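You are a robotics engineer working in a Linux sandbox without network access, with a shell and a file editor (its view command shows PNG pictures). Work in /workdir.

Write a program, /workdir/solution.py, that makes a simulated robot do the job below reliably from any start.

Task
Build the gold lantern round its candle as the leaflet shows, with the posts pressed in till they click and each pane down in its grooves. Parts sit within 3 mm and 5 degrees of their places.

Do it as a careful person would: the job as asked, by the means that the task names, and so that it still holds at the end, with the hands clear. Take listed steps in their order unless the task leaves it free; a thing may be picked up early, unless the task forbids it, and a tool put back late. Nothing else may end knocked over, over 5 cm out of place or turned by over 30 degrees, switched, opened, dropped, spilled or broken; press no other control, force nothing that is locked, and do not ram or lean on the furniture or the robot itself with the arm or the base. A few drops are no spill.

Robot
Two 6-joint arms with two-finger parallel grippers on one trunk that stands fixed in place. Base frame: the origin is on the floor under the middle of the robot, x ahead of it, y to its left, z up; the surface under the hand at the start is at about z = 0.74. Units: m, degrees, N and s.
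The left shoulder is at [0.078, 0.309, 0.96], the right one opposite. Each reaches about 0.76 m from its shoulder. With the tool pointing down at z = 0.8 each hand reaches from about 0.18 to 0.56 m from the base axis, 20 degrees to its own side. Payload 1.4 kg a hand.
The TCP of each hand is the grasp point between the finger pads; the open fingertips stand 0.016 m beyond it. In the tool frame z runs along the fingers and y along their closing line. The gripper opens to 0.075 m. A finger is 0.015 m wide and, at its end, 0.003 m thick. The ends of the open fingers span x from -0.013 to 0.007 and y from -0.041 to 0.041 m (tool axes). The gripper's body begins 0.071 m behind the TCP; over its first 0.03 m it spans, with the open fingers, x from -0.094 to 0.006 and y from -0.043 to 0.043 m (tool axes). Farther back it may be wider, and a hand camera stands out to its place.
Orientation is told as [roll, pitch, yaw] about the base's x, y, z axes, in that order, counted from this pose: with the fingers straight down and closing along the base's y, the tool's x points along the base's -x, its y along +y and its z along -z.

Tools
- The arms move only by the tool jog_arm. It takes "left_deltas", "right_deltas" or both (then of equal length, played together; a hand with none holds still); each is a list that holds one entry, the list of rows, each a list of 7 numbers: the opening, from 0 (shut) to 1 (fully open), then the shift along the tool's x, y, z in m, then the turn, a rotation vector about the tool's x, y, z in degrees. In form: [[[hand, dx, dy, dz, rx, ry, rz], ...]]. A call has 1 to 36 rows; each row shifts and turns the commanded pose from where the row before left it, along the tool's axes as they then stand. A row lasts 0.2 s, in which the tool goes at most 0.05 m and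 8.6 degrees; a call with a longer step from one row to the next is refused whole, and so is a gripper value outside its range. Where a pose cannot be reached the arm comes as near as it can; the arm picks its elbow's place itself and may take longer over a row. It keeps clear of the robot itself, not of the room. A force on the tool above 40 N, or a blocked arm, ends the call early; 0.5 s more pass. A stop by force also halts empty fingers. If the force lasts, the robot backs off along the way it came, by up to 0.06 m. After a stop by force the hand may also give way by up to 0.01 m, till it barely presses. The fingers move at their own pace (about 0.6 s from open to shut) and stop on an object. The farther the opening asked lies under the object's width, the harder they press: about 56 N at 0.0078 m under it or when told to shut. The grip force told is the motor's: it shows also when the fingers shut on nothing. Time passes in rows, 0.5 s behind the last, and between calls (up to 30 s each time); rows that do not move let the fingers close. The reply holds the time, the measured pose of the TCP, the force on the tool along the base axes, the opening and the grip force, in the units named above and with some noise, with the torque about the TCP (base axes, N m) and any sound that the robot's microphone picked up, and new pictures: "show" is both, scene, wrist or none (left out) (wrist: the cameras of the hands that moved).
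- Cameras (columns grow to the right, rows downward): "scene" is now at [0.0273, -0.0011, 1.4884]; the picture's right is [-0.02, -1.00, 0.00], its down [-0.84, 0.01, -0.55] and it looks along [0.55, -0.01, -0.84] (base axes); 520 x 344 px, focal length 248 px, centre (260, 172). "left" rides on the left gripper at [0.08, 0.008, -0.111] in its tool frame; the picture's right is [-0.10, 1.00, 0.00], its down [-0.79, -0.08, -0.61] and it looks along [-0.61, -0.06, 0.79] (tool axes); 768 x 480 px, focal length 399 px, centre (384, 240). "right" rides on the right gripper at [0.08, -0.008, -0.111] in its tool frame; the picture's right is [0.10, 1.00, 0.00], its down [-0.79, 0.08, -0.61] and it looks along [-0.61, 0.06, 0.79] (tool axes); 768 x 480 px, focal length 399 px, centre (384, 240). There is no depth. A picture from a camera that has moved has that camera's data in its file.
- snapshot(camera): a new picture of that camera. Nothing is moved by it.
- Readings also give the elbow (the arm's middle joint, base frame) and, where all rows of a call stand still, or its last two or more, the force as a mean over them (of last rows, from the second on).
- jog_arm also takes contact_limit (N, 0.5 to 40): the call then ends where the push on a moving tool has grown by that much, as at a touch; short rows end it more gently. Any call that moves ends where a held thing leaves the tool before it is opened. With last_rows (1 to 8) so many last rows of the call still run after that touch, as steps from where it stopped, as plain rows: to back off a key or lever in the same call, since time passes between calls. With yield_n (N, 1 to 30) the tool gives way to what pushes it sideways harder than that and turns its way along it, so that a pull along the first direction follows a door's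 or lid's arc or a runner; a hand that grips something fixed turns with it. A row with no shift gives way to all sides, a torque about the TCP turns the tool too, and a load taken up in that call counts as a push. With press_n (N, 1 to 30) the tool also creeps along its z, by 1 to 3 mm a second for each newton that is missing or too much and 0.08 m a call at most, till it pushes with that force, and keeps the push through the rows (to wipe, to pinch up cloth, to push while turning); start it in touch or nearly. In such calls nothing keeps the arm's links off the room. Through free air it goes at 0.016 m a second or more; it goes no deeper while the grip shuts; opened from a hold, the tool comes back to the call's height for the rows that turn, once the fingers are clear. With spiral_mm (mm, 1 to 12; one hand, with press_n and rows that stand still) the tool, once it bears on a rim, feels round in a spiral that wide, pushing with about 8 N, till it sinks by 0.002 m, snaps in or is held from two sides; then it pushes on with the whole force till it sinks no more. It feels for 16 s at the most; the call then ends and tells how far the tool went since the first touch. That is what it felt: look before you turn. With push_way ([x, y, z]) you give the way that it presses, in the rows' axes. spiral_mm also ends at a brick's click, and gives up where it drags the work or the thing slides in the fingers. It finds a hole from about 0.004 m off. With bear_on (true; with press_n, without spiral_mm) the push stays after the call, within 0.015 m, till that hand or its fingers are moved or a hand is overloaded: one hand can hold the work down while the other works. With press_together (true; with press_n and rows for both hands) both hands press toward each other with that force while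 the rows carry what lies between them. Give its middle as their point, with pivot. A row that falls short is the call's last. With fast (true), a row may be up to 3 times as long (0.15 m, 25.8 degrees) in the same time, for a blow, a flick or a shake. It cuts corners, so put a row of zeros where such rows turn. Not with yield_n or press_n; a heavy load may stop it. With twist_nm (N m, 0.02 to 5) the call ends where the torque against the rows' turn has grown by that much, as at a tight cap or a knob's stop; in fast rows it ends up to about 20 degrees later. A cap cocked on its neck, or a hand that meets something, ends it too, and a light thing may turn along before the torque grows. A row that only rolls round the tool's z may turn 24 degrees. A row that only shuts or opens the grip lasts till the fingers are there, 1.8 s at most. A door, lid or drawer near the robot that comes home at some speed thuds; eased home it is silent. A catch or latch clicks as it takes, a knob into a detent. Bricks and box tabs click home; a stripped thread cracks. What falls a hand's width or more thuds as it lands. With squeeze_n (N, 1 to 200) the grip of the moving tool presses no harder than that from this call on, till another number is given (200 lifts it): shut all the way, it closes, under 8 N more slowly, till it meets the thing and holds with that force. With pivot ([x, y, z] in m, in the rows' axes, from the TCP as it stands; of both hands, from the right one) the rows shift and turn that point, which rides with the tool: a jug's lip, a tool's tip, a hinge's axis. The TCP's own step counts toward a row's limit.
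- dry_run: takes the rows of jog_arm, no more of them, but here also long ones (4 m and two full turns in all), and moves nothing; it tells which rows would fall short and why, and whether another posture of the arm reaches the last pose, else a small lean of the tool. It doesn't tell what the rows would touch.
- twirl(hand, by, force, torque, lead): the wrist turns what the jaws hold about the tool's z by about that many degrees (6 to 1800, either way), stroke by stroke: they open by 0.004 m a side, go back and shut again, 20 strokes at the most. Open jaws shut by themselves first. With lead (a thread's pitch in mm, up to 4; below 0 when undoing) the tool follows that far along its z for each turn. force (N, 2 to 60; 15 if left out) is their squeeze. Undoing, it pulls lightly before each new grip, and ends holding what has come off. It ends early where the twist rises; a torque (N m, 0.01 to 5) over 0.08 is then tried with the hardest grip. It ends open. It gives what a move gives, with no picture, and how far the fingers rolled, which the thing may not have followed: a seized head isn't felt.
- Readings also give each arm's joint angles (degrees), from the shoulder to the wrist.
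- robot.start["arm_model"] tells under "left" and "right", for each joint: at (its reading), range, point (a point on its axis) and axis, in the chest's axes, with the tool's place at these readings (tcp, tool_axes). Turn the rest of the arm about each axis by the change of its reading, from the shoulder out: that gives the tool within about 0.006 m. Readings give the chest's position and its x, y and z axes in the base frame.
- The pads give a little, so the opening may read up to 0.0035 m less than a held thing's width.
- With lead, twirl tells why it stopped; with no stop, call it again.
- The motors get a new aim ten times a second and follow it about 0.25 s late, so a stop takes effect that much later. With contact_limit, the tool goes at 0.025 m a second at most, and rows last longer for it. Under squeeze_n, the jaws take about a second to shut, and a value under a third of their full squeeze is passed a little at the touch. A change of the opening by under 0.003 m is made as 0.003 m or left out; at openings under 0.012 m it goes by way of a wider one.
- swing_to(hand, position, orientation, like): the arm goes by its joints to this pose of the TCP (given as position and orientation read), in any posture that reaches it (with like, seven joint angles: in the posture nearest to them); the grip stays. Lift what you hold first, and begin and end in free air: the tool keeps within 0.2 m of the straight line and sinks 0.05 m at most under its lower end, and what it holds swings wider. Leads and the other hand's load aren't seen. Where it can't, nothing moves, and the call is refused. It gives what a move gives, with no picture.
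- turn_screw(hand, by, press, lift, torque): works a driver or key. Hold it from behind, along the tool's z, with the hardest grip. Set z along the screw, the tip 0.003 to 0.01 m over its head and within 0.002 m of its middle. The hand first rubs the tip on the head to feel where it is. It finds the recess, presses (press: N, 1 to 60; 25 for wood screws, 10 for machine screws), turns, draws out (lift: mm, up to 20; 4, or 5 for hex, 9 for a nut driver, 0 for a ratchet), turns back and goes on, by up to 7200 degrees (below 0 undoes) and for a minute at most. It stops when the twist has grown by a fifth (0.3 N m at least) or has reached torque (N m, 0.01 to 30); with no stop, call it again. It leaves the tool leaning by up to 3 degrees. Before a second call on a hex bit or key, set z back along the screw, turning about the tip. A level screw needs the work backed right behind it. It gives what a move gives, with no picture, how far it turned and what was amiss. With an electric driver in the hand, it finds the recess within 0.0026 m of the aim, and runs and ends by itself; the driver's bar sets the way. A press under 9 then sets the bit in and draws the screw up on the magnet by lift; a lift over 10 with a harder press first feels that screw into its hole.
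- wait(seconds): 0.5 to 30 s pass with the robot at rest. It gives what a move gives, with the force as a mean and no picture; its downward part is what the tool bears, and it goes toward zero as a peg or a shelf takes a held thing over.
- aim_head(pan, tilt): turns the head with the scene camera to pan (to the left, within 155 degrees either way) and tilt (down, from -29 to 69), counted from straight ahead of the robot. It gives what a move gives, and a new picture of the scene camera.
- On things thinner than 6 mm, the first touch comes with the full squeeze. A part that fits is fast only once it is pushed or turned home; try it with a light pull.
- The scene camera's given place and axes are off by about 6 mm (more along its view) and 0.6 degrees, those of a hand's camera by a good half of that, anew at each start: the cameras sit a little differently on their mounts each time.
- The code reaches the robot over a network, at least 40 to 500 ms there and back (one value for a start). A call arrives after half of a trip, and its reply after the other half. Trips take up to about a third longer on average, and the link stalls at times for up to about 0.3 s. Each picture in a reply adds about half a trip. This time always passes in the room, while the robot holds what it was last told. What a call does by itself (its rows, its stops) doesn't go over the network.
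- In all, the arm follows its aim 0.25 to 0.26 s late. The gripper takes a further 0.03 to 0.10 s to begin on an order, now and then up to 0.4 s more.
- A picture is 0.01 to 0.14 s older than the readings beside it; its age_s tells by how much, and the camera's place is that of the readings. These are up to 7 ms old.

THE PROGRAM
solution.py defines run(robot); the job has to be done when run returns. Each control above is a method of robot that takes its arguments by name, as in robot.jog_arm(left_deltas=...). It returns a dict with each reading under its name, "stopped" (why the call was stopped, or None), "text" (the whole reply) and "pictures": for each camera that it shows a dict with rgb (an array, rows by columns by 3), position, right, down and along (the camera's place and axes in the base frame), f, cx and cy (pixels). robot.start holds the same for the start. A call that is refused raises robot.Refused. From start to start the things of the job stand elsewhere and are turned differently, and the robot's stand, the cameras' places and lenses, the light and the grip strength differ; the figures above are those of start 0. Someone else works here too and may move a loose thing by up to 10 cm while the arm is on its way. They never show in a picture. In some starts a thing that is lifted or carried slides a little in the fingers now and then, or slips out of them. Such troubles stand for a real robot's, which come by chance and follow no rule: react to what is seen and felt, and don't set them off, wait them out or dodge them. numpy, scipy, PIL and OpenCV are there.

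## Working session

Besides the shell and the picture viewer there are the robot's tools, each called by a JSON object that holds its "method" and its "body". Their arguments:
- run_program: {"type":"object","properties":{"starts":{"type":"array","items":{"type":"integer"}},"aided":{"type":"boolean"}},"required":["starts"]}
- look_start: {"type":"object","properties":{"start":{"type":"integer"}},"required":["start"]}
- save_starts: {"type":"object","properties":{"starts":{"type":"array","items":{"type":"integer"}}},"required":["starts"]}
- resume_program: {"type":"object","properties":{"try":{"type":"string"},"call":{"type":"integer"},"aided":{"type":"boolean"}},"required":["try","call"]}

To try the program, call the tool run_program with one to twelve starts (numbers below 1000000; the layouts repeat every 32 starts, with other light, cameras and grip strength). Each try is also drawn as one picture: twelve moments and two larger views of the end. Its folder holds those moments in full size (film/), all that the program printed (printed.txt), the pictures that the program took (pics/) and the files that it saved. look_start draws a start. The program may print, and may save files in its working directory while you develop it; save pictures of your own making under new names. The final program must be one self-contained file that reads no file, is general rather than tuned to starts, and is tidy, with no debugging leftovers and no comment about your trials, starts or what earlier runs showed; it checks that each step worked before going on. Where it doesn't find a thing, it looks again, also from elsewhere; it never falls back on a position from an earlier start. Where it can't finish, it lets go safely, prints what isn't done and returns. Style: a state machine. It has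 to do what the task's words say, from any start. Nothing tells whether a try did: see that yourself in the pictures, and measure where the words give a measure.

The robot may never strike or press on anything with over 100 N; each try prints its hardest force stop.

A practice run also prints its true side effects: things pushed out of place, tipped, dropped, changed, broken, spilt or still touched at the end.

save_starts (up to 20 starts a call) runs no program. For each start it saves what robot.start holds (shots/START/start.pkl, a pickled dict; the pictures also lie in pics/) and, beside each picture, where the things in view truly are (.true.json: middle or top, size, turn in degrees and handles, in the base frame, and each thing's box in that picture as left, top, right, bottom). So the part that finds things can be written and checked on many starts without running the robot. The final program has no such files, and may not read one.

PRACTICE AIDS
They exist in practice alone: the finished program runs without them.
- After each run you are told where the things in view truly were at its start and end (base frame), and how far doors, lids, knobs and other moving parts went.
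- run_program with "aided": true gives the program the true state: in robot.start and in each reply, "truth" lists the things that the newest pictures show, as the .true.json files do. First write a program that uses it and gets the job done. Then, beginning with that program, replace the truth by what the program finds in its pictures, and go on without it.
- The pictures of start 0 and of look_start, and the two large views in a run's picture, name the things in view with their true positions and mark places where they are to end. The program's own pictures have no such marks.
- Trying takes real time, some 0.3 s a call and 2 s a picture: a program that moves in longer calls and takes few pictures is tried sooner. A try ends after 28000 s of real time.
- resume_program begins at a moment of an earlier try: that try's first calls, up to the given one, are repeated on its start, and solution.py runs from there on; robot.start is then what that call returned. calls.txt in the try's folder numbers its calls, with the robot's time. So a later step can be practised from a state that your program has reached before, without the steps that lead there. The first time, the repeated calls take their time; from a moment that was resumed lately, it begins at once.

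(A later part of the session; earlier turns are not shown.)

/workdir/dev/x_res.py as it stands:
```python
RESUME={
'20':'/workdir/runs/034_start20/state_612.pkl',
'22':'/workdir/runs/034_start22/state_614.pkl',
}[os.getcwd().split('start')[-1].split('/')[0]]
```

```bash
cd /workdir; ls; wc -l src/*.py; ls dev; cat dev/lg.sh dev/res.sh dev/mk.sh
```

```text
dev
old
pics
runs
shots
solution.py
src
start0
view
    12 src/00_head.py
    90 src/10_geometry.py
    91 src/12_kinematics.py
    78 src/20_shapes_core.py
    21 src/22_gripper.py
    69 src/24_parts.py
   107 src/26_bulk.py
   106 src/28_belief.py
   217 src/30_vision.py
   117 src/32_search.py
   163 src/40_arm.py
    86 src/44_route.py
   194 src/48_bench.py
   246 src/52_plan.py
   285 src/56_skills.py
   166 src/57_flat.py
   165 src/58_hunt.py
   276 src/60_machine.py
  2489 total
_all.py
a1.py
c1.py
c2.py
c3.py
cal_roof.py
cams.py
crop.py
e.py
e1.pkl
e1.py
e2.py
ed.py
ends.py
exp1.py
exp2.py
exp3.py
exp4.py
exp5.py
exp6.py
f1.py
h1.py
hv.py
hv2.py
hv3.py
kin.py
kin0.py
kin_.py
lf.py
lg.sh
lib0.py
lib1.py
load.py
mk.sh
mont.py
p1.py
p2.py
p3.py
p4.py
p5.py
plot.py
probe_b.pkl
pv.py
q.py
r1.py
r2.py
r3.py
r4.py
res.sh
rj.py
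s1.py
s2.py
s3.py
show.py
survey.py
survey2.py
t.py
t1.py
t2.py
t3.py
t4.py
t5.py
t6.py
t7.py
t8.py
t9.py
tail.py
v.py
vis0.py
wl.py
wl2.py
x1.py
x2.py
x3.py
x4.py
x5.py
x_corner.py
x_drop.py
x_lib.py
x_res.py
x_slide.py
x_stop.py
x_tip.py
z.py
zoom.py
#!/bin/bash
# lg.sh run_start from to [grep -v pattern]
r=${1%_*}; s=${1#*_}; s=${s#start}; [ "$r" = "$1" ] && s='*'
f=$(ls -d /workdir/runs/$(printf %03d $((10#$r)))_start$s/log.txt)
awk -v a=$2 -v b=$3 '{if ($0 ~ /^ *[0-9]+ (t|LOOK)/) n=$1; if (n>=a && n<=b) print}' $f | grep -Ev "${4:-xxxx}" | sed 's/  */ /g; s/rows sum//; s/\[ /[/g; s/ \]/]/g' | cut -c1-${5:-200}
#!/bin/bash
# res.sh RUN_START:CALL ... [dev/extra.py]
echo "RESUME={" > /workdir/dev/x_res.py; extra=""
for a in "$@"; do
  case $a in dev/*) extra="$extra $a"; continue;; esac
  c=${a#*:}; a=${a%:*}; r=${a%_*}; s=${a#*_}
  f=/workdir/runs/$(printf %03d $((10#$r)))_start$s/state_$(printf %03d $((10#$c))).pkl; [ -f $f ] || echo MISSING $f
  echo "'$s':'$f'," >> /workdir/dev/x_res.py
done
echo "}[os.getcwd().split('start')[-1].split('/')[0]]" >> /workdir/dev/x_res.py
/workdir/dev/mk.sh dev/x_res.py $extra
#!/bin/bash
# mk.sh [extra files]: build solution.py with the harness
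cd /workdir; cat src/*.py dev/tail.py "$@" > solution.py; python -c "import ast;ast.parse(open('solution.py').read())"
```

```bash
cd /workdir; cat src/00_head.py src/10_geometry.py src/12_kinematics.py src/40_arm.py src/44_route.py
```

```text
import contextlib
import itertools

import cv2
import numpy as np
from scipy.sparse.csgraph import dijkstra
from scipy.spatial import ConvexHull
from scipy.spatial.distance import cdist
from scipy.spatial.transform import Rotation

TABLE = 0.74

# --------------------------------------------------------------------------
# Rigid geometry. Poses are 4 x 4 matrices in metres; angles are in degrees.
# --------------------------------------------------------------------------
X, Y, Z = np.eye(3)


def rot(vector):
    """Rotation matrix of a rotation vector in degrees."""
    return cv2.Rodrigues(np.radians(np.asarray(vector, float)))[0]


def rotvec(R):
    return Rotation.from_matrix(R).as_rotvec(degrees=True)


def pose(R=np.eye(3), t=(0, 0, 0)):
    T = np.eye(4)
    T[:3, :3], T[:3, 3] = R, t
    return T


def shift(x=0.0, y=0.0, z=0.0):
    return pose(t=(x, y, z))


def spin(degrees):
    return pose(rot(Z * degrees))


def inv(T):
    return pose(T[:3, :3].T, -T[:3, :3].T @ T[:3, 3])


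def carry(T, points):
    return np.asarray(points, float) @ T[:3, :3].T + T[:3, 3]


def nudge(x):
    """Small pose from three shifts in mm and three turns in degrees."""
    return pose(rot(x[3:6]), np.asarray(x[:3], float) / 1000)


def offset(T):
    """The inverse of nudge."""
    return np.r_[T[:3, 3] * 1000, rotvec(T[:3, :3])]


def about(point, T):
    """The motion T, done with its origin at a point."""
    return pose(t=point) @ T @ pose(t=-np.asarray(point))


def standing(x, y, yaw, z):
    return pose(rot(Z * yaw), (x, y, z))


def yaw_of(T):
    return np.degrees(np.arctan2(T[1, 0], T[0, 0]))


def lean_of(T):
    return np.degrees(np.arccos(np.clip(T[2, 2], -1, 1)))


def bearing(v):
    return np.degrees(np.arctan2(v[1], v[0]))


def heading(degrees):
    return rot(Z * degrees)[:, 0]


def wrap(degrees, period=360.0):
    return (degrees + period / 2) % period - period / 2


def norm(v):
    return float(np.linalg.norm(v))


def unit(v):
    return np.asarray(v, float) / norm(v)


def blend(A, B, part):
    """The pose that lies a part of the straight way from A to B."""
    turn = rotvec(A[:3, :3].T @ B[:3, :3])
    return pose(A[:3, :3] @ rot(turn * part), A[:3, 3] + (B[:3, 3] - A[:3, 3]) * part)


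# --------------------------------------------------------------------------
# The arms' kinematics, for many postures at once
# --------------------------------------------------------------------------
SIDES = {"left": 1, "right": -1}
DOWN = pose(np.diag([-1.0, 1, -1]))
JOINT_LOW = np.array([-148, -88, 20, -88, 2, -118.0])
JOINT_HIGH = np.array([173, 118, 175, 88, 178, 118.0])
JOINT_AXES = (2, 1, 1, 1, 0, 2)
UPPER_ARM, FOREARM, ELBOW_OFFSET, WRIST_LINK = 0.264, 0.245, 0.06, 0.074
HAND_TO_TCP = shift(-0.044, 0, -0.1663) @ DOWN


def arm_foot(side):
    return np.array([0.06, 0.3 * SIDES[side], 0.96])


def tool_pose(point, yaw, tilt=0.0):
    """Fingers down, then tilted to point along the heading yaw."""
    return pose(rot(Z * yaw) @ rot(-Y * tilt), point) @ DOWN


def turns(axis, degrees):
    T = np.tile(np.eye(4), (len(degrees), 1, 1))
    a, b = (axis + 1) % 3, (axis + 2) % 3
    T[:, a, a] = T[:, b, b] = np.cos(np.radians(degrees))
    T[:, b, a] = np.sin(np.radians(degrees))
    T[:, a, b] = -T[:, b, a]
    return T


def joint_signs(side):
    s = SIDES[side]
    return np.array([-s, 1, 1, 1, s, s])


def arm_frames(side, q):
    """The frames of the six joints and of the tool, for each row of q."""
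    angles = (np.atleast_2d(q) - [0, 0, 0, 180, 90, 0]) * joint_signs(side)
    links = (pose(t=arm_foot(side)), shift(0.02), shift(z=UPPER_ARM), shift(-ELBOW_OFFSET, 0, FOREARM),
             shift(z=-WRIST_LINK), np.eye(4))
    frames = [np.eye(4)]
    for link, axis, angle in zip(links, JOINT_AXES, angles.T):
        frames.append(frames[-1] @ link @ turns(axis, angle))
    return np.stack(frames[1:] + [frames[-1] @ HAND_TO_TCP], 1)


def joint_angles(side, tools):
    """Joint angles for tool poses; out of reach, those of the stretched arm."""
    s, hands = SIDES[side], np.reshape(tools, (-1, 4, 4)) @ inv(HAND_TO_TCP)
    w = hands[:, :3, 3] - arm_foot(side)
    swing = np.degrees(np.arctan2(w[:, 1], w[:, 0]))
    hands = turns(2, -swing) @ hands
    pitch = np.arctan2(hands[:, 0, 2], hands[:, 2, 2])
    sideways = -np.degrees(np.arcsin(np.clip(hands[:, 1, 2], -1, 1)))
    out = np.hypot(w[:, 0], w[:, 1]) - 0.02 + WRIST_LINK * np.sin(pitch)
    up = w[:, 2] + WRIST_LINK * np.cos(pitch)
    lower = np.hypot(FOREARM, ELBOW_OFFSET)
    bend = np.arccos(np.clip((out ** 2 + up ** 2 - UPPER_ARM ** 2 - lower ** 2) / (2 * UPPER_ARM * lower), -1, 1))
    shoulder = np.degrees(np.arctan2(out, up) - np.arctan2(lower * np.sin(bend), UPPER_ARM + lower * np.cos(bend)))
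    elbow = np.degrees(bend + np.arctan2(ELBOW_OFFSET, FOREARM))
    hands = turns(0, -sideways) @ turns(1, -np.degrees(pitch)) @ hands
    roll = np.degrees(np.arctan2(hands[:, 1, 0], hands[:, 0, 0]))
    wrist = wrap(np.degrees(pitch) - shoulder - elbow + 180)
    return np.stack([-s * swing, shoulder, elbow, wrist, 90 + s * sideways, s * roll], 1)


def joint_room(q):
    """Degrees left to the nearest joint limit."""
    return np.minimum(q - JOINT_LOW, JOINT_HIGH - q).min(-1)


def outreach(frames):
    """How far the wrist is in front of the first joint's axis. Near that axis the posture is ambiguous."""
    return ((frames[:, 5, :3, 3] - frames[:, 0, :3, 3]) * frames[:, 0, :3, 0]).sum(1)


def joint_torques(side, frames, points, force):
    """What a force at a point asks of each joint, in N m."""
    axes = np.stack([frames[:, joint, :3, axis] for joint, axis in enumerate(JOINT_AXES)], 1)
    return (axes * np.cross(points[:, None] - frames[:, :6, :3, 3], force)).sum(2) * joint_signs(side)


def weight_torques(side, q):
    """Roughly what the arm's own weight asks of each joint."""
    frames = arm_frames(side, q)
    places = frames[:, :, :3, 3]
    masses = ((1, 1.0, (places[:, 1] + places[:, 2]) / 2), (2, 1.0, (places[:, 2] + places[:, 3]) / 2),
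              (3, 0.45, places[:, 4]), (5, 0.9, places[:, 5] - 0.056 * frames[:, 5, :3, 2]))
    return sum(joint_torques(side, frames, at, -9.8 * mass * Z) * (np.arange(6) <= link) for link, mass, at in masses)


# --------------------------------------------------------------------------
# An arm: where it truly is, and how to move it
# --------------------------------------------------------------------------
FULL_OPENING = 0.075
SAG = np.array([0, 0.07, 0.03, 0.6, 0.6, 0])
STIFFNESS = np.radians([80, 80, 80, 10, 10, 10])
PLAY = doubt(0.9, 0.9, 0.3, 0.3)


class Trouble(Exception):
    """A step did not work out."""


def distance(A, B):
    """How far apart poses are, a turn counting as it would at 0.2 m."""
    cosine = ((A[..., :3, :3] * B[..., :3, :3]).sum((-1, -2)) - 1) / 2
    return np.linalg.norm(A[..., :3, 3] - B[..., :3, 3], axis=-1) + 0.2 * np.arccos(np.clip(cosine, -1, 1))


def miss(A, B):
    """How far a part is from a pose. Sideways counts most."""
    x, y, z, *turn = offset(inv(B) @ A)
    return norm([x, y, z / 2, *np.multiply(turn, 0.6)]) / 1000


class Arm(Node):
    """The estimated values are the joints' offsets and sag, the shift and lean
    of the arm's foot, and some play at the tool that changes as the arm moves."""

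    def __init__(self, robot, belief, side):
        super().__init__(belief, np.r_[1.2, 1.2, 1.2, 2.5, 2.5, 2.5, 0, 0.07, 0.1, 0.4, 0.6, 0, 8, 8, 8, 1, 1, 0, PLAY])
        self.robot, self.side = robot, side
        self.halted, self.clicks, self.weight = None, 0, 0.0
        self.handling, self.source, self.lifted = None, None, None
        self.play = slice(self.slots.stop - 6, self.slots.stop)
        self.hear(robot.start)
        self.aim, self.lead, self.asked_opening = self.read, np.eye(4), min(self.opening, FULL_OPENING)
        twist = self.slope()
        belief.expect_small((twist[:3] + np.cross(twist[3:].T, self.point()).T) * 1000, 6.0)
        picture = robot.start["pictures"][side]
        self.told_mount = inv(self.read) @ camera_pose(picture)
        self.camera = Node(belief, np.zeros(6), self.true_mount(picture))
        self.camera.parent = self

    def true_mount(self, picture):
        """The camera's place on the hand, from where it sees the fingers."""
        belief = Belief()
        nominal = pose(self.told_mount[:3, :3], (0.0805, 0.008 * SIDES[self.side], -0.1105))
        camera = Node(belief, doubt(4, 4, 0.3, 0.3), nominal)
        fingers = Thing(belief, "fingers", gripper_shape(self.side, self.opening)[1])
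        fit = fit_edges(belief, [View(picture, camera)], [fingers], list)
        return camera.pose() if fit.share() > 0.6 else nominal

    def hear(self, reply):
        R = Rotation.from_euler("xyz", reply[self.side + "_orientation"], degrees=True).as_matrix()
        self.read = pose(R, reply[self.side + "_position"]) @ DOWN
        self.opening = reply[self.side + "_opening"]

    def view(self):
        picture = self.robot.snapshot(camera=self.side)["pictures"][self.side]
        self.read = camera_pose(picture) @ inv(self.told_mount)
        self.belief.loosen(self.play, PLAY * 0.2)
        return View(picture, self.camera)

    def joints(self):
        return joint_angles(self.side, self.read)[0]

    def frames(self, q, x=None):
        """The true frames for joint readings."""
        x = self.belief.x[self.slots] if x is None else x
        bent = q + x[:6] + (SAG + x[6:12]) * weight_torques(self.side, q)
        frames = about(arm_foot(self.side), nudge(x[12:18])) @ arm_frames(self.side, bent)
        frames[:, 6] = frames[:, 6] @ nudge(x[18:])
        return frames

    def balls(self):
        return shunned(arm_balls(self.frames(self.joints()), self.opening))

    def relative(self, x):
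        key = self.read.tobytes() + x.tobytes()
        if getattr(self, "key", None) != key:
            self.key, self.tool = key, self.frames(self.joints(), x)[0, 6]
        return self.tool

    def joints_for(self, goals):
        """The joint readings at which the tool is truly at these poses."""
        q = joint_angles(self.side, goals)
        for _ in range(3):
            q = joint_angles(self.side, arm_frames(self.side, q)[:, 6] @ np.linalg.inv(self.frames(q)[:, 6]) @ goals)
        return q

    def rows(self, chain):
        return [[self.asked_opening / FULL_OPENING] + (offset(inv(a) @ b) / np.repeat([1000, 1], 3)).tolist()
                for a, b in zip(chain, chain[1:])]

    def allowed(self, aims):
        """Whether the robot would follow these commands."""
        rows = self.rows([self.aim] + list(aims)[::-(len(aims) // 36 + 1)][::-1])
        return "fall short" not in self.robot.dry_run(**{self.side + "_deltas": [rows]})["text"]

    def send(self, aims, step=0.045):
        """Command these poses in turn, in rows no longer than step."""
        before, chain = self.joints(), [self.aim]
        for aim in aims:
            start = chain[-1]
            count = int(max(distance(start, aim) / step, norm(offset(inv(start) @ aim)[3:]) / 8.3)) + 1
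            chain += [blend(start, aim, (k + 1) / count) for k in range(count)]
        rows = self.rows(chain)
        for first in range(0, len(rows), 36):
            reply = self.robot.jog_arm(**{self.side + "_deltas": [rows[first:first + 36]]})
            self.hear(reply)
            self.clicks += "snap" in reply["text"]
            self.aim = chain[min(first + 36, len(rows))]
            self.halted = reply["stopped"] or ("out of reach" if "out of reach" in reply["text"] else None)
            if self.halted:
                self.aim, self.lead = self.read, np.eye(4)
                break
        keep = 0.95 * np.exp(-norm(self.joints() - before) / 40)
        self.belief.loosen(self.play, PLAY * np.sqrt(1 - keep ** 2), keep)

    def bent(self, q, thrust):
        """The posture to command so that the soft joints, at the readings q, bear the load and exert a thrust."""
        frames = arm_frames(self.side, q)
        return q + joint_torques(self.side, frames, frames[:, 6, :3, 3], Z * self.weight + thrust) / STIFFNESS

    def aims_for(self, q, thrust=0.0):
        return arm_frames(self.side, self.bent(q, thrust))[:, 6]

    def move(self, goals, step=0.012, thrust=0.0):
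        """Go straight to a true pose, or through several. The command leads by what friction has lately asked for."""
        q = self.joints_for(goals)
        if joint_room(q).min() < -5:
            raise Trouble(f"the {self.side} arm cannot reach there")
        self.send(self.lead @ self.aims_for(q, thrust), step)
        if self.halted:
            raise Trouble(f"the {self.side} arm was halted: {self.halted}")

    def steer(self, goal, step=0.008, thrust=0.0):
        """Move, and learn from the miss for the next move."""
        self.move(goal, step, thrust)
        self.lead = blend(np.eye(4), goal @ inv(self.pose()), 0.5) @ self.lead

    def settle(self, goal, tolerance, part=np.eye(4)):
        """Steer till a part, given in the tool's frame, is close enough to where it should be."""
        for _ in range(8):
            if miss(self.pose() @ part, goal @ part) < tolerance:
                break
            self.steer(goal)

    def relax(self):
        """Stop pushing."""
        self.lead, aims = np.eye(4), self.aims_for(self.joints())
        if distance(self.aim, aims[0]) > 0.003:
            self.send(aims, 0.02)

    def holds(self, width):
        return max(0.0015, width - 0.004) < self.opening < width + 0.002

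    def grip(self, opening):
        self.asked_opening = min(opening, FULL_OPENING)
        self.send([self.aim] * 2)


# --------------------------------------------------------------------------
# Routes through free air
# --------------------------------------------------------------------------
def way_points(side, ends, random):
    """Ever more postures to go by: none, those over and behind both ends, then random ones round the way."""
    yield ends[:0]
    lengths = np.arange(0.03, 0.17, 0.03) + random.uniform(-0.01, 0.01)
    yield joint_angles(side, [tool for T in arm_frames(side, ends)[:, 6] for k in lengths
                              for tool in (shift(z=k) @ T, T @ shift(z=-k / 2))])
    for count in (25, 60, 120):
        q = ends[0] + (ends[1] - ends[0]) * random.choice([0, 0.1, 0.3, 0.5, 0.7, 0.9, 1], (count, 1))
        scatter = random.normal(size=(count, 6)) * random.uniform(0.2, 1.2, (count, 1))
        tools = arm_frames(side, q)[:, 6]
        tools[:, :3, 3] += np.c_[scatter[:, :2], np.abs(scatter[:, 2])] * 0.07
        yield np.vstack([q + scatter * [10, 22, 22, 25, 12, 12], joint_angles(side, tools)])


def find_route(arm, goal, obstacles, opening, load, margin, random):
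    """Legs that lead from the arm's posture to the goal with a margin to everything, or None.
    A leg is closely spaced joint readings and the gap at each. A load is kept low, over the table."""
    ends = np.array([arm.joints(), goal])
    frames = arm.frames(ends)
    end_balls, end_tools = arm_balls(frames, opening, load), frames[:, 6]
    end_gaps = obstacles.gaps(end_balls) - 0.001
    extent = (np.abs(end_balls[..., :2]) + end_balls[..., 3:]).max((0, 1))
    bounds = np.maximum(extent + 0.015, (0.57, 0.56))
    nearest = min(end_tools[:, 0, 3].min() - 0.015, 0.34) if load else 0.0
    innermost, highest = min(outreach(frames).min() - 0.005, 0.1), max(end_tools[:, 2, 3].max() + 0.05, 1.15)

    def check(q):
        frames = arm.frames(q)
        rows = arm_balls(frames, opening, load)
        gaps = obstacles.gaps(rows)
        needed = np.minimum(margin, (end_gaps + 0.2 * distance(frames[:, 6, None], end_tools)).min(1))
        within = (np.abs(rows[..., :2]) + rows[..., 3:] < bounds).all((1, 2)) & (frames[:, 6, 0, 3] > nearest)
        within &= (outreach(frames) > innermost) & (frames[:, 6, 2, 3] < highest)
        return gaps, (gaps >= needed) & within

    def leg(a, b):
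        q = np.linspace(a, b, int(np.abs(b - a) @ [0.6, 0.6, 0.5, 0.4, 0.4, 0.2] / 0.45) + 2)[1:]
        if check(q[::len(q) // 8 + 1])[1].all():
            gaps, free = check(q)
            return (q, gaps) if free.all() else None

    nodes, tried = ends, {}
    for extra in way_points(arm.side, ends, random):
        extra = np.vstack([ends, extra[joint_room(extra) > 1]])
        nodes = np.vstack([nodes, extra[2:][check(extra)[1][2:]]])
        tools = arm.frames(nodes)[:, 6]
        heights = np.maximum(tools[:, 2, 3] - end_tools[:, 2, 3].min(), 0) * bool(load)
        costs = distance(tools[:, None], tools) * (1 + 4 * (heights[:, None] + heights)) + 0.03
        for (a, b), found in tried.items():
            costs[a, b] = costs[a, b] if found else 99
        for _ in range(200):
            lengths, before = dijkstra(costs, indices=0, return_predecessors=True)
            if lengths[1] > 50:
                break
            order = [1]
            while order[0]:
                order.insert(0, before[order[0]])
            for a, b in zip(order, order[1:]):
                if (a, b) not in tried:
                    tried[a, b] = leg(nodes[a], nodes[b])
                if not tried[a, b]:
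                    costs[a, b] = 99
                    break
            else:
                return [tried[pair] for pair in zip(order, order[1:])]
    return None


def paced(arm, legs):
    """Poses to command, one a row: slower at corners and where the gap is small."""
    aims = [arm.aim]
    for q, gaps in legs:
        tools = arm.aims_for(q)
        left = np.minimum(distance(tools, aims[-1]), distance(tools, tools[-1]))
        steps = np.clip(np.minimum(gaps, 0.012 + 0.7 * left), 0.008, 0.04)
        for k, T in enumerate(tools):
            ahead = tools[min(k + 1, len(tools) - 1)]
            turn = norm(rotvec(aims[-1][:3, :3].T @ ahead[:3, :3]))
            if k == len(tools) - 1 or distance(aims[-1], ahead) > steps[k] or turn > 8:
                aims.append(T)
    return aims[1:]
```

```bash
cd /workdir; cat src/26_bulk.py src/48_bench.py src/60_machine.py
```

```text
# --------------------------------------------------------------------------
# Bulk, for keeping clear: boxes for what stands, balls for what moves
# --------------------------------------------------------------------------
def lattice(xs, ys, zs):
    return np.array(list(itertools.product(xs, ys, zs)), float)


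def border(half_x, half_y, z, step):
    points = corners(half_x, half_y, z)
    return np.vstack([line(a, b, step, 0)[:-1, :3] for a, b in zip(points, points[1:] + points[:1])]) * 1000


def balls(*groups):
    """Rows of centre and radius in m, from groups of (points, radius) in mm."""
    return np.vstack([np.c_[np.reshape(points, (-1, 3)), np.full(np.size(points) // 3, r)] for points, r in groups]) / 1000


# Half length, half width, bottom, top and corner radius, in mm.
BOXES = {"base": [(68, 68, 0, 5, 0), (65, 65, 5, 20, 0), (25, 25, 20, 29, 25)],
         "candle": [(20, 20, 0, 62, 20), (4, 4, 62, 80, 4)],
         "post": [(9, 9, -13, 120, 0)],
         "pane": [(42.5, 2, 0, 117, 0)],
         "roof": [(63.5, 63.5, 0, 12, 0), (48, 48, 12, 22, 0), (28, 28, 22, 31, 0), (16, 16, 31, 41, 0),
                  (13, 13, 41, 72, 13)],
         "post block": [(115, 28, 0, 20, 0)],
         "pane block": [(55, 95, 0, 26, 0)],
         "leaflet": [(218, 31, 0, 302, 0)],
         "heap": [(105, 105, 0, 215, 30)],
         "wall": [(2000, 500, 0, 2000, 0)],
         "platform": [(160, 440, 0, 45, 0), (35, 40, 45, 700, 30)]}
BALLS = {"base": balls((border(58, 58, 10, 17), 10)),
         "candle": balls((lattice([0], [0], (20, 45, 60)), 20), (round_points(16, 4, 8), 4)),
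         "post": balls((lattice([0], [0], range(8, 115, 15)), 12), ((0, 0, -6), 7)),
         "pane": balls((border(40, 56, 0, 12)[:, [0, 2, 1]] + [0, 0, 58.5], 2.5),
                       (lattice((-20, 0, 20), [0], (20, 45, 70)), 2.5)),
         "roof": balls((border(57, 57, 6, 15), 6), (lattice((-30, 0, 30), (-30, 0, 30), [12]), 12),
                       (lattice([0], [0], (30, 58.7)), 13.6)),
         "post block": balls((border(105, 18, 10, 18), 10)),
         "pane block": balls((border(42, 82, 13, 20), 13))}
PLATFORM, NEAREST_WALL, WALL_FACE = shift(z=0.85), 0.41, shift(y=0.5)
PLATFORM_SHAPE = Shape([block(150, 440, -100, 12)])
HAND_BALLS = balls((lattice((-79, -56, -33, -9), (-30, 0, 30), [-86]), 19), (lattice([-44], [0], (-120, -160)), 36),
                   ((84, 0, -122), 30), ((45, 0, -128), 20), ((12, 0, -122), 20))
FINGER_BALLS = balls(([(5.2, 1.4, 14), (-3.4, 1.4, 14)], 1.6), (lattice((4.5, -3, -11), [2.2], [5]), 2.4),
                     (lattice((3.8, -7, -18), [3], [-4]), 3.2), (lattice((3, -10, -24), [4], [-13]), 4.2),
                     (lattice((0, -16, -33), [7], [-25]), 7), (lattice((-3, -22, -42), [11], [-40]), 10),
                     (lattice((-6, -28, -50), [14], [-56]), 13))
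LIMB_BALLS = {1: balls((lattice([0], [0], (70, 135, 200)), 42)),
              2: balls(((0, 0, 0), 55), (lattice([-60], [0], (45, 95, 145, 195, 245)), 38)),
              3: balls(((0, 0, -65), 42), ((66, 0, -74), 38))}
LIMB_SHAPES = {1: Shape([block(40, 40, 0, 290)]), 2: Shape([block(36, 36, -10, 275, x=-55)]),
               3: Shape([block(40, 36, -105, 30), block(30, 30, -104, -44, x=66)]),
               6: Shape([block(34, 34, -195, -101, x=-44), block(50, 24, -145, -113, x=58)])}


def moved_balls(T, rows):
    """Balls carried by one pose or by many."""
    centres = rows[:, :3] @ np.swapaxes(T[..., :3, :3], -1, -2) + T[..., None, :3, 3]
    return np.concatenate([centres, np.broadcast_to(rows[:, 3:], centres.shape[:-1] + (1,))], -1)


def arm_balls(frames, opening, load=()):
    """The balls of an arm in many postures; load is given in the tool's frame."""
    finger = FINGER_BALLS + [0, opening / 2, 0, 0]
    hand = np.vstack([HAND_BALLS, finger, finger * [1, -1, 1, 1], *load])
    return np.concatenate([moved_balls(frames[:, link], rows) for link, rows in [*LIMB_BALLS.items(), (6, hand)]], 1)


def self_gaps(side, rows):
    """How far the hand, among an arm's balls, is from that arm's foot and upper arm."""
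    hand = rows[..., sum(map(len, LIMB_BALLS.values())):, :]
    foot = np.broadcast_to(np.c_[arm_foot(side) - np.outer((0, 0.05), Z), (0.06, 0.06)], rows.shape[:-2] + (2, 4))
    near = np.concatenate([foot, rows[..., :len(LIMB_BALLS[1]), :]], -2)
    spans = np.linalg.norm(hand[..., :, None, :3] - near[..., None, :, :3], axis=-1)
    return (spans - hand[..., :, None, 3] - near[..., None, :, 3]).min((-1, -2)) - 0.008


def shunned(rows):
    """An arm's balls as the other arm has to treat them: fewer, and larger."""
    rows = rows.reshape(-1, 4)
    return rows[(rows[:, 3] > 0.0095) | (rows[:, 3] < 0.002)] + [0, 0, 0, 0.024]


class Obstacles:
    """The table, things given as (kind, pose), and balls. For the arm of a given side, its own body counts too."""

    def __init__(self, things, other_balls=(), table=True, side=None):
        self.things, self.balls = things, other_balls
        self.floor, self.side = TABLE if table else 0.0, side

    def gaps(self, rows):
        """The least gap for each set of balls."""
        centres, radii = rows[..., :3], rows[..., 3]
        gaps = centres[..., 2] - self.floor
        for kind, T in self.things:
            local = (centres - T[:3, 3]) @ T[:3, :3] * 1000
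            for half_x, half_y, low, high, radius in BOXES[kind]:
                x, y = np.abs(local[..., 0]) - half_x + radius, np.abs(local[..., 1]) - half_y + radius
                flat = np.hypot(np.maximum(x, 0), np.maximum(y, 0)) + np.minimum(np.maximum(x, y), 0) - radius
                up = np.abs(local[..., 2] - (low + high) / 2) - (high - low) / 2
                gap = np.hypot(np.maximum(flat, 0), np.maximum(up, 0)) + np.minimum(np.maximum(flat, up), 0)
                gaps = np.minimum(gaps, gap / 1000)
        for ball in self.balls:
            gaps = np.minimum(gaps, np.sqrt(((centres - ball[:3]) ** 2).sum(-1)) - ball[3])
        return np.minimum((gaps - radii).min(-1), self_gaps(self.side, rows) if self.side else 1.0)


# --------------------------------------------------------------------------
# The bench: all things, and keeping track of them
# --------------------------------------------------------------------------
POST_HOLES = [shift(x, 0, 0.02) for x in (-0.09, -0.03, 0.03, 0.09)]
PANE_SLOTS = [shift(0, y, 0.006) for y in (-0.075, -0.025, 0.025, 0.075)]
SLIDING, SWIVELLING = np.array([1, 0, 1, 0, 0.6, 0]), np.array([0.5, 0, 0.5, 0.6, 0.6, 0.6])
SLACK = {"post": SLIDING, "pane": SLIDING, "candle": SLIDING, "roof": SWIVELLING, "base": SWIVELLING}
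ALONG_SLOT = np.eye(6)[0]
PERIODS = {"base": 90, "roof": 90, "candle": 1, "post block": 180, "pane block": 180}


class Bench:
    def __init__(self, robot):
        self.robot, self.belief = robot, Belief()
        self.random, self.troubles = np.random.default_rng(1), 0
        self.left, self.right = self.arms = [Arm(robot, self.belief, side) for side in SIDES]
        self.head = Node(self.belief, [3.5, 3.5, 7, 0.5, 0.5, 0.5])
        self.edge, self.first_clue = None, None
        self.fixtures = {"platform": PLATFORM, "wall": shift(y=NEAREST_WALL) @ WALL_FACE}
        kinds = ["base", "roof", "post block", "pane block", "candle"] + ["post"] * 4 + ["pane"] * 4
        self.things = [Thing(self.belief, kind) for kind in kinds]
        self.base, self.roof, self.post_block, self.pane_block, self.candle = self.things[:5]
        self.posts, self.panes = self.things[5:9], self.things[9:]
        for post, hole in zip(self.posts, POST_HOLES):
            post.put(self.post_block, hole, doubt(0.3, 0.2, 0.4, 0.8))
        for pane, slot in zip(self.panes, PANE_SLOTS):
            pane.put(self.pane_block, slot, [0.7, 0.4, 0.2, 0.6, 0.2, 0.4])

    def other(self, arm):
        return self.right if arm is self.left else self.left

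    def whim(self, shape=None):
        """Random extra costs, so that what has led to trouble is not simply done again."""
        return self.random.uniform(0, 0.2 * min(self.troubles, 4), shape)

    def placed(self):
        return [thing for thing in self.things if thing.placed()]

    def family(self, head):
        """A thing or an arm's load, with all that rides on it."""
        members = [head] if isinstance(head, Thing) else []
        for thing in self.things:
            if thing.parent is head and thing.known:
                members += self.family(thing)
        return members

    def support(self, head, seen, missing):
        """How many more of a family showed than failed to."""
        return sum((thing in seen) - (thing in missing) for thing in self.family(head))

    def load(self, arm):
        return [moved_balls(inv(arm.pose()) @ thing.pose(), BALLS[thing.kind]) for thing in self.family(arm)]

    def obstacles(self, arm, without=(), other_arm=True):
        """What an arm has to keep clear of. A lost thing may lie anywhere, on the lantern too."""
        things = self.clutter([*without, *self.family(arm)]).things
        obstacles = Obstacles(things, self.other(arm).balls() if other_arm else (), side=arm.side)
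        if len(self.placed()) < len(self.things) and not self.family(arm):
            obstacles.floor += 0.115
            obstacles.things.append(("heap", self.base.pose()))
        return obstacles

    def clutter(self, without):
        """All but some things, as obstacles to what stands on the table."""
        things = [(thing.kind, thing.pose()) for thing in self.placed() if thing not in without]
        return Obstacles(things + list(self.fixtures.items()), table=False)

    def on_table(self, rows):
        """Whether sets of balls lie wholly behind the table's near edge."""
        return (rows[..., 0] - rows[..., 3]).min(-1) > self.edge + 0.005

    def screens(self):
        screens = [(PLATFORM_SHAPE, PLATFORM, 0.005)]
        for arm in self.arms:
            frames = arm.frames(arm.joints())[0]
            screens.append((gripper_shape(arm.side, arm.opening)[0], frames[6], 0.001))
            screens += [(shape, frames[link], 0.0) for link, shape in LIMB_SHAPES.items()]
        return screens

    def scene_view(self, pan=0):
        self.robot.aim_head(pan=pan, tilt=52)
        picture = self.robot.snapshot(camera="scene")["pictures"]["scene"]
        self.head.local = camera_pose(picture)
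        return View(picture, self.head, noise=2.0)

    def fit(self, views, things=None):
        return fit_edges(self.belief, views, self.placed() if things is None else things, self.screens)

    def judge(self, views):
        """Fit the belief to views. Gives the things that are seen where they are
        believed to be, and those that should show but do not."""
        def least(thing):
            return 0.42 if thing.parent in self.arms else 0.55

        def poor(fit, share=least):
            return [thing for thing in fit.met if fit.count(thing) >= 25 and fit.share(thing) < share(thing)]

        saved, things = self.belief.save(), self.placed()
        fit = self.fit(views)
        suspects, missing, astray = poor(fit, lambda thing: 0.55), [], fit.share() < 0.55
        for _ in range(2 if suspects else 0):
            self.belief.restore(saved)
            for thing in suspects:
                thing.loosen(self.stray(thing) * (thing not in missing))
            for arm in self.arms:
                looking = any(view.camera is arm.camera for view in views)
                self.belief.loosen(arm.play, PLAY * 4 * (astray and looking or any(t.parent is arm for t in suspects)))
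            fit = self.fit(views, [thing for thing in things if thing not in missing])
            missing += poor(fit)
            if not poor(fit):
                break
        if fit.share() < 0.5:
            self.belief.restore(saved)
            return [], missing
        return [thing for thing in fit.met if fit.count(thing) >= 20 and fit.share(thing) >= least(thing)], missing

    @staticmethod
    def stray(thing):
        """How far a thing may have got from its place and still be fitted."""
        if thing.parent is ROOM:
            return np.maximum(thing.sigma, doubt(7, 0, 0, 5))
        return SLACK[thing.kind] * 7 if isinstance(thing.parent, Arm) else Bench.stray_in(thing.parent)

    @staticmethod
    def stray_in(holder):
        return ALONG_SLOT * 8 + 0.7 if holder.kind == "pane block" else doubt(1, 3, 1.5, 1.5)

    def look(self, *arms):
        return self.judge([arm.view() for arm in arms])

    def route(self, arm, goal):
        """Commands that take the tool to a true pose, clear of everything; None if there are none."""
        q, obstacles = arm.joints_for(goal), self.obstacles(arm)
        opening = arm.opening if self.family(arm) else max(arm.opening, arm.asked_opening)
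        for margin, wary in ((0.025, 0.0), (0.014, 0.0), (0.014, 0.02), (0.007, 0.0), (0.007, 0.01)):
            obstacles.balls = self.other(arm).balls() + [0, 0, 0, wary]
            legs = find_route(arm, q[0], obstacles, opening, self.load(arm), margin, self.random)
            if legs and arm.allowed(paced(arm, legs)):
                return paced(arm, legs)
        return None

    def travel(self, arm, *goals):
        """Go to the first of these poses that there is a way to, and tell which."""
        for number, goal in enumerate(goals):
            aims = joint_room(arm.joints_for(goal)[0]) > (-5 if goal is goals[-1] else 3) and self.route(arm, goal)
            if aims:
                arm.lead = np.eye(4)
                arm.send(aims)
                if arm.halted or distance(arm.pose(), goal) > 0.03:
                    raise Trouble(f"the {arm.side} arm did not get there: {arm.halted}")
                return number
        raise Trouble(f"the {arm.side} arm has no free way")

    def park(self, arm):
        """Take a hand aside; with a load, back to where it lifted that."""
        y = min(0.4 * SIDES[arm.side], (self.fixtures["wall"] @ inv(WALL_FACE))[1, 3] - 0.12)
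        goal = arm.lifted if self.family(arm) else tool_pose((0.27, y, 1.03), 150 * (y - arm_foot(arm.side)[1]), 20)
        if distance(arm.pose(), goal) > 0.03:
            self.travel(arm, goal)

    def pattern(self, thing):
        riders = [rider for rider in self.family(thing)[1:] if rider.kind in ("post", "pane")]
        own = 0.5 if riders else 1.0
        groups = [(colour, weight * own, points) for colour, weight, points in colour_pattern(thing.kind)]
        for rider in riders:
            colour, weight, points = colour_pattern(rider.kind)[0]
            groups.append((colour, weight * 0.5 / len(riders), carry(rider.local, points / 1000) * 1000))
        return groups

    def try_poses(self, thing, views, guesses, needed):
        """Fit a thing to views from each guess (score, parent, pose, doubt, pivot). Keeps the
        best if its score and the share of its edges that show add up to what is needed."""
        before, trials = (dict(vars(thing)), self.belief.save()), []
        for score, *guess in guesses:
            thing.put(*guess)
            fit = self.fit(views)
            trials.append((score + fit.share(*self.family(thing)), (dict(vars(thing)), self.belief.save())))
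            self.belief.restore(before[1])
        merit, (attributes, state) = max([(needed, before)] + trials, key=lambda trial: trial[0])
        vars(thing).update(attributes)
        self.belief.restore(state)
        return merit > needed

    def search(self, thing, view):
        """Look all over the table for a thing that stands upright. Tells whether it was found."""
        family, guesses, period = self.family(thing), [], PERIODS[thing.kind]
        yaws = yaw_of(thing.pose()) + np.arange(-period / 2, period / 2, 6)
        for score, x, y, yaw in colour_search(view, self.pattern(thing), yaws, 6):
            T = standing(x, y, yaw, TABLE)
            if score > 0.45 and self.clutter(family).gaps(moved_balls(T, BALLS[thing.kind])) > -0.012:
                guesses.append((score, ROOM, T, doubt(6, 0.1, 0.05, 4)))
        return self.try_poses(thing, [view], guesses, 1.45)


# --------------------------------------------------------------------------
# The state machine. Each state is a method that returns the next one.
# --------------------------------------------------------------------------
TROUBLES_IN_A_ROW, TROUBLES_IN_ALL, REGRIPS, REARRANGEMENTS = 10, 40, (4, 7), 8
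DEPTHS = {"post block": 0.013, "pane block": 0.02}


class Builder:
    def __init__(self, robot):
        self.robot, self.bench = robot, Bench(robot)
        self.done, self.sited, self.drawn = [], False, {}

    def run(self, state):
        troubles = 0
        while state:
            try:
                state = state()
            except (Trouble, self.robot.Refused) as trouble:
                print("Trouble:", trouble)
                troubles, self.bench.troubles = troubles + 1, self.bench.troubles + 1
                hopeful = self.bench.troubles < TROUBLES_IN_A_ROW and troubles < TROUBLES_IN_ALL
                state = self.recover if hopeful else self.give_up

    def survey(self):
        """Find what is not where it is believed to be: first with the hands where they are, then with them aside."""
        bench, before = self.bench, self.bench.base.pose()
        for aside in (False, True)[bench.edge is None:]:
            for arm in bench.arms[:2 * aside]:
                bench.park(arm)
            view = bench.scene_view()
            bench.edge = bench.edge or table_edge(view)
            if aside and not any(map(bench.family, bench.arms)):
                bench.fixtures.update(**find_leaflet(view), **find_wall(view))
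            seen, missing = bench.judge([view]) if bench.placed() else ([], [])
            for thing in bench.things:
                support, loose = bench.support(thing, seen, missing), thing.parent is ROOM
                if loose and thing.misses < 2 and (support > 0 or thing.kind in PERIODS and bench.search(thing, view)):
                    thing.loosen(thing.sigma * thing.misses)
                elif aside and (thing.misses > 1 or loose and support < 0):
                    if (thing not in self.done or thing is bench.candle) and thing.parent not in bench.arms:
                        thing.lose()
        if not bench.first_clue and bench.placed() == bench.things:
            bench.first_clue = Clue(bench, view)
        self.sited &= bool(distance(before, bench.base.pose()) < 0.025)
        for arm in bench.arms:
            bench.look(arm)
        return self.decide

    def decide(self):
        bench = self.bench
        if not all(thing.known for thing in bench.things):
            return self.find
        if bench.candle.misses > 2:
            raise Trouble("the candle is no longer seen in its place")
        if not self.sited:
            return self.site_base
        for parts, state in (([bench.candle], self.set_candle), (bench.posts, self.set_post),
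                             (bench.panes, self.set_pane), ([bench.roof], self.set_roof)):
            if any(part not in self.done for part in parts):
                return state
        return self.inspect

    def find(self):
        """Look for a lost thing from elsewhere."""
        thing = next(thing for thing in self.bench.things if not thing.known)
        for arm in self.bench.arms:
            self.bench.park(arm)
        hunt(self.bench, thing)
        if thing in self.done and thing.parent is ROOM:
            self.done.remove(thing)
        return self.decide

    def site_base(self):
        bench, base = self.bench, self.bench.base
        cost, site = best_site(bench, bench.family(base))
        if bench.candle.parent is ROOM and base.parent is ROOM:
            if best_site(bench, [base, bench.candle])[0] < cost - 0.3:
                return self.set_candle
        if base.parent is not ROOM or distance(site, base.pose()) > 0.001 and self.choose([base], ROOM, [site]):
            job = self.fetch([base], ROOM, [site])
            lower_base(job)
            job.let_go()
        self.sited = True
        return self.decide

    def set_candle(self):
        job = self.fetch([self.bench.candle], self.bench.base, [CANDLE_PLACE])
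        lower(job, 0.009)
        return self.finish(job)

    def set_post(self):
        job = self.fetch_next(self.bench.posts, SOCKETS, self.bench.left)
        if insert_post(job):
            self.progress(job.thing)
        job.let_go()
        return self.decide

    def set_pane(self):
        job = self.fetch_next(self.bench.panes, GROOVES, self.bench.right)
        slide_pane(job)
        return self.finish(job)

    def set_roof(self):
        job = self.fetch([self.bench.roof], self.bench.base, [ROOF_PLACE])
        lower_roof(job)
        return self.finish(job)

    def inspect(self):
        bench = self.bench
        for arm in bench.arms:
            bench.park(arm)
        seen, missing = bench.judge([bench.scene_view()])
        if bench.roof in missing:
            self.done.remove(bench.roof)
            raise Trouble("the roof is not seen on the lantern")
        print("The lantern is built.")

    def recover(self):
        """Stop pushing, let go of what is not being carried, and get clear."""
        bench = self.bench
        for arm in bench.arms:
            for thing in bench.family(arm)[:1]:
                if arm.holds(arm.handling.width):
                    thing.loosen(SLACK[thing.kind] * 6 * thing.misses)
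                else:
                    print(f"The {thing.kind} has slipped out of the fingers.")
                    thing.lose()
                    arm.weight = 0.0
            arm.relax()
            if not bench.family(arm) and arm.asked_opening == 0:
                arm.grip(arm.opening + 0.02)
            back_off(bench, arm)
        for arm in bench.arms:
            if any(thing.misses > 2 for thing in bench.family(arm)[:1]):
                bench.park(arm)
                self.release(arm)
        return self.find if any(thing.misses and not thing.known for thing in bench.things) else self.survey

    def give_up(self):
        """Put back what is in the hands, take them aside, and tell what is not done."""
        bench = self.bench
        for arm in bench.arms:
            for step in (self.put_back, self.release, bench.park):
                try:
                    step(arm)
                except (Trouble, self.robot.Refused) as trouble:
                    print("Trouble:", trouble)
        left = [part.kind for part in (bench.candle, *bench.posts, *bench.panes, bench.roof) if part not in self.done]
        print("Not done:", ", ".join(f"{kind} ({left.count(kind)})" for kind in dict.fromkeys(left)) or "the last check")

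    def put_back(self, arm):
        for thing in self.bench.family(arm)[:1]:
            job = Carry(self.bench, thing, *arm.source)
            lower(job, DEPTHS.get(getattr(job.onto, "kind", None), 0.0))
            job.let_go()

    def release(self, arm):
        """Lower what is still held onto whatever is under it, and open the fingers."""
        load = self.bench.load(arm)
        if load:
            tools = np.array([shift(z=-k) @ arm.pose() for k in np.arange(0, 0.3, 0.004)])
            gaps = self.bench.obstacles(arm).gaps(arm_balls(arm.frames(arm.joints_for(tools)), arm.opening, load))
            arm.move(tools[np.argmax(gaps < 0.002)])
            arm.weight = 0.0
            self.bench.family(arm)[0].lose()
        if arm.asked_opening == 0:
            arm.grip(arm.opening + 0.02)
            back_off(self.bench, arm)

    def progress(self, part):
        self.done.append(part)
        self.bench.troubles = 0

    def finish(self, job):
        job.let_go()
        if not job.seated():
            raise Trouble(f"the {job.thing.kind} does not sit in its place")
        self.progress(job.thing)
        return self.decide

    def choose(self, things, onto, places):
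        """The easiest of these things to take to the first of these places that any can be taken to:
        (arm, thing, tool pose in its frame, place), or None."""
        arms = [arm for arm in self.bench.arms if not self.bench.family(arm)]
        for place in places if arms else ():
            options = [(*best_grip(self.bench, thing, onto.pose() @ place, arms), thing) for thing in things]
            cost, arm, hold, thing = min(options, key=lambda option: option[0])
            if cost < np.inf:
                return arm, thing, hold, place
        return None

    def fetch(self, things, onto, places):
        """Have one of these things in a hand, so held that it can be set in at one of these places."""
        bench, thing = self.bench, things[0]
        if thing.parent in bench.arms and bench.troubles in REGRIPS:
            self.put_back(thing.parent)
        for count in itertools.count():
            if thing.parent in bench.arms:
                break
            choice = self.choose(things, onto, places)
            if choice:
                arm, thing, hold, place = choice
                take(bench, arm, thing, hold)
                places = [place] + places
            elif count < REARRANGEMENTS and handling_of(thing) is not HANDLING[thing.kind]:
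                self.rearrange(thing, [onto.pose() @ place for place in places])
            else:
                raise Trouble(f"no hand can take a {thing.kind} to its place")
        for place in places:
            job = Carry(bench, thing, onto, place)
            if job.cost < np.inf:
                return job
        self.put_back(thing.parent)
        raise Trouble(f"the {thing.kind} cannot be set in as it was held")

    def rearrange(self, thing, goals):
        """One step to make a fallen thing easier to take: lay it down elsewhere, slide it, or tip it up."""
        bench = self.bench
        if thing.kind == "pane":
            cost, holder, stop, arm, hold, station = best_stop(bench, thing, goals[0])
            if cost == np.inf:
                raise Trouble("there is no stop to tip the pane up against")
            x, y, z, _, _, yaw = offset(inv(stop @ BEFORE_STOP) @ face_of(thing))
            if max(abs(x) / 14, abs(y) / 14, z / 4, abs(wrap(yaw, 180)) / 14) < 1:
                return tip_up(bench, arm, thing, holder, stop, hold)
            return slide_flat(bench, thing, station)
        cost, arm, hold, left, rest = best_rest(bench, thing, goals, bench.arms)
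        if cost < np.inf:
            take(bench, arm, thing, hold)
            job = Carry(bench, thing, ROOM, left)
            lower(job, 0.0)
            job.let_go(rest if thing is bench.roof else None)
        elif thing.kind in PRESSING:
            slide_flat(bench, thing, best_clearing(bench, thing))
        else:
            raise Trouble(f"no hand can take the fallen {thing.kind}")

    def fetch_next(self, parts, places, arm):
        """Fetch the next post or pane: one that has strayed, else one from its block. The far places come first."""
        bench, base = self.bench, self.bench.base
        filled = [part.local[:3, 3] for part in parts if part.parent is base]
        places = [place for place in places if all(norm(place[:3, 3] - spot) > 0.01 for spot in filled)]
        places.sort(key=lambda place: bench.whim() / 4 - norm((base.pose() @ place)[:2, 3] - arm_foot(arm.side)[:2]))
        parts = [part for part in parts if part not in self.done]
        for part in parts:
            if part.parent is base:
                return self.fetch([part], base, [part.local] + places)
            if part.parent in (ROOM, *bench.arms):
                return self.fetch([part], base, places)
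        return self.fetch(self.bring_in_reach(parts, base.pose() @ places[0], arm), base, places)

    def bring_in_reach(self, parts, goal, arm):
        """Draw a block nearer if some of its parts are hard to take, and put it back
        for the last part. Gives the parts that may be taken now."""
        bench, block = self.bench, parts[0].parent
        if block not in self.drawn and len(parts) > 1:
            worst = max(best_grip(bench, part, goal, bench.arms)[0] for part in parts)
            cost, handle, way = best_draw(bench, arm, parts, goal) if worst > 1.6 + bench.troubles else [np.inf] * 3
            if cost < worst:
                self.drawn[block] = handle, block.point()
                drag_block(bench, arm, handle, way)
        if block in self.drawn:
            handle, home = self.drawn[block]
            if parts != [handle]:
                return [part for part in parts if part is not handle]
            for leeway in (LEEWAY, LEEWAY, LEEWAY + 0.01):
                way = (home - block.point()) * [1, 1, 0]
                short = way - unit(way) * leeway
                if norm(way) > leeway + 0.007 and best_drag(bench, arm, handle, short)[0] < np.inf:
                    drag_block(bench, arm, handle, short)
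        return parts


def run(robot):
    builder = Builder(robot)
    builder.run(builder.survey)
```

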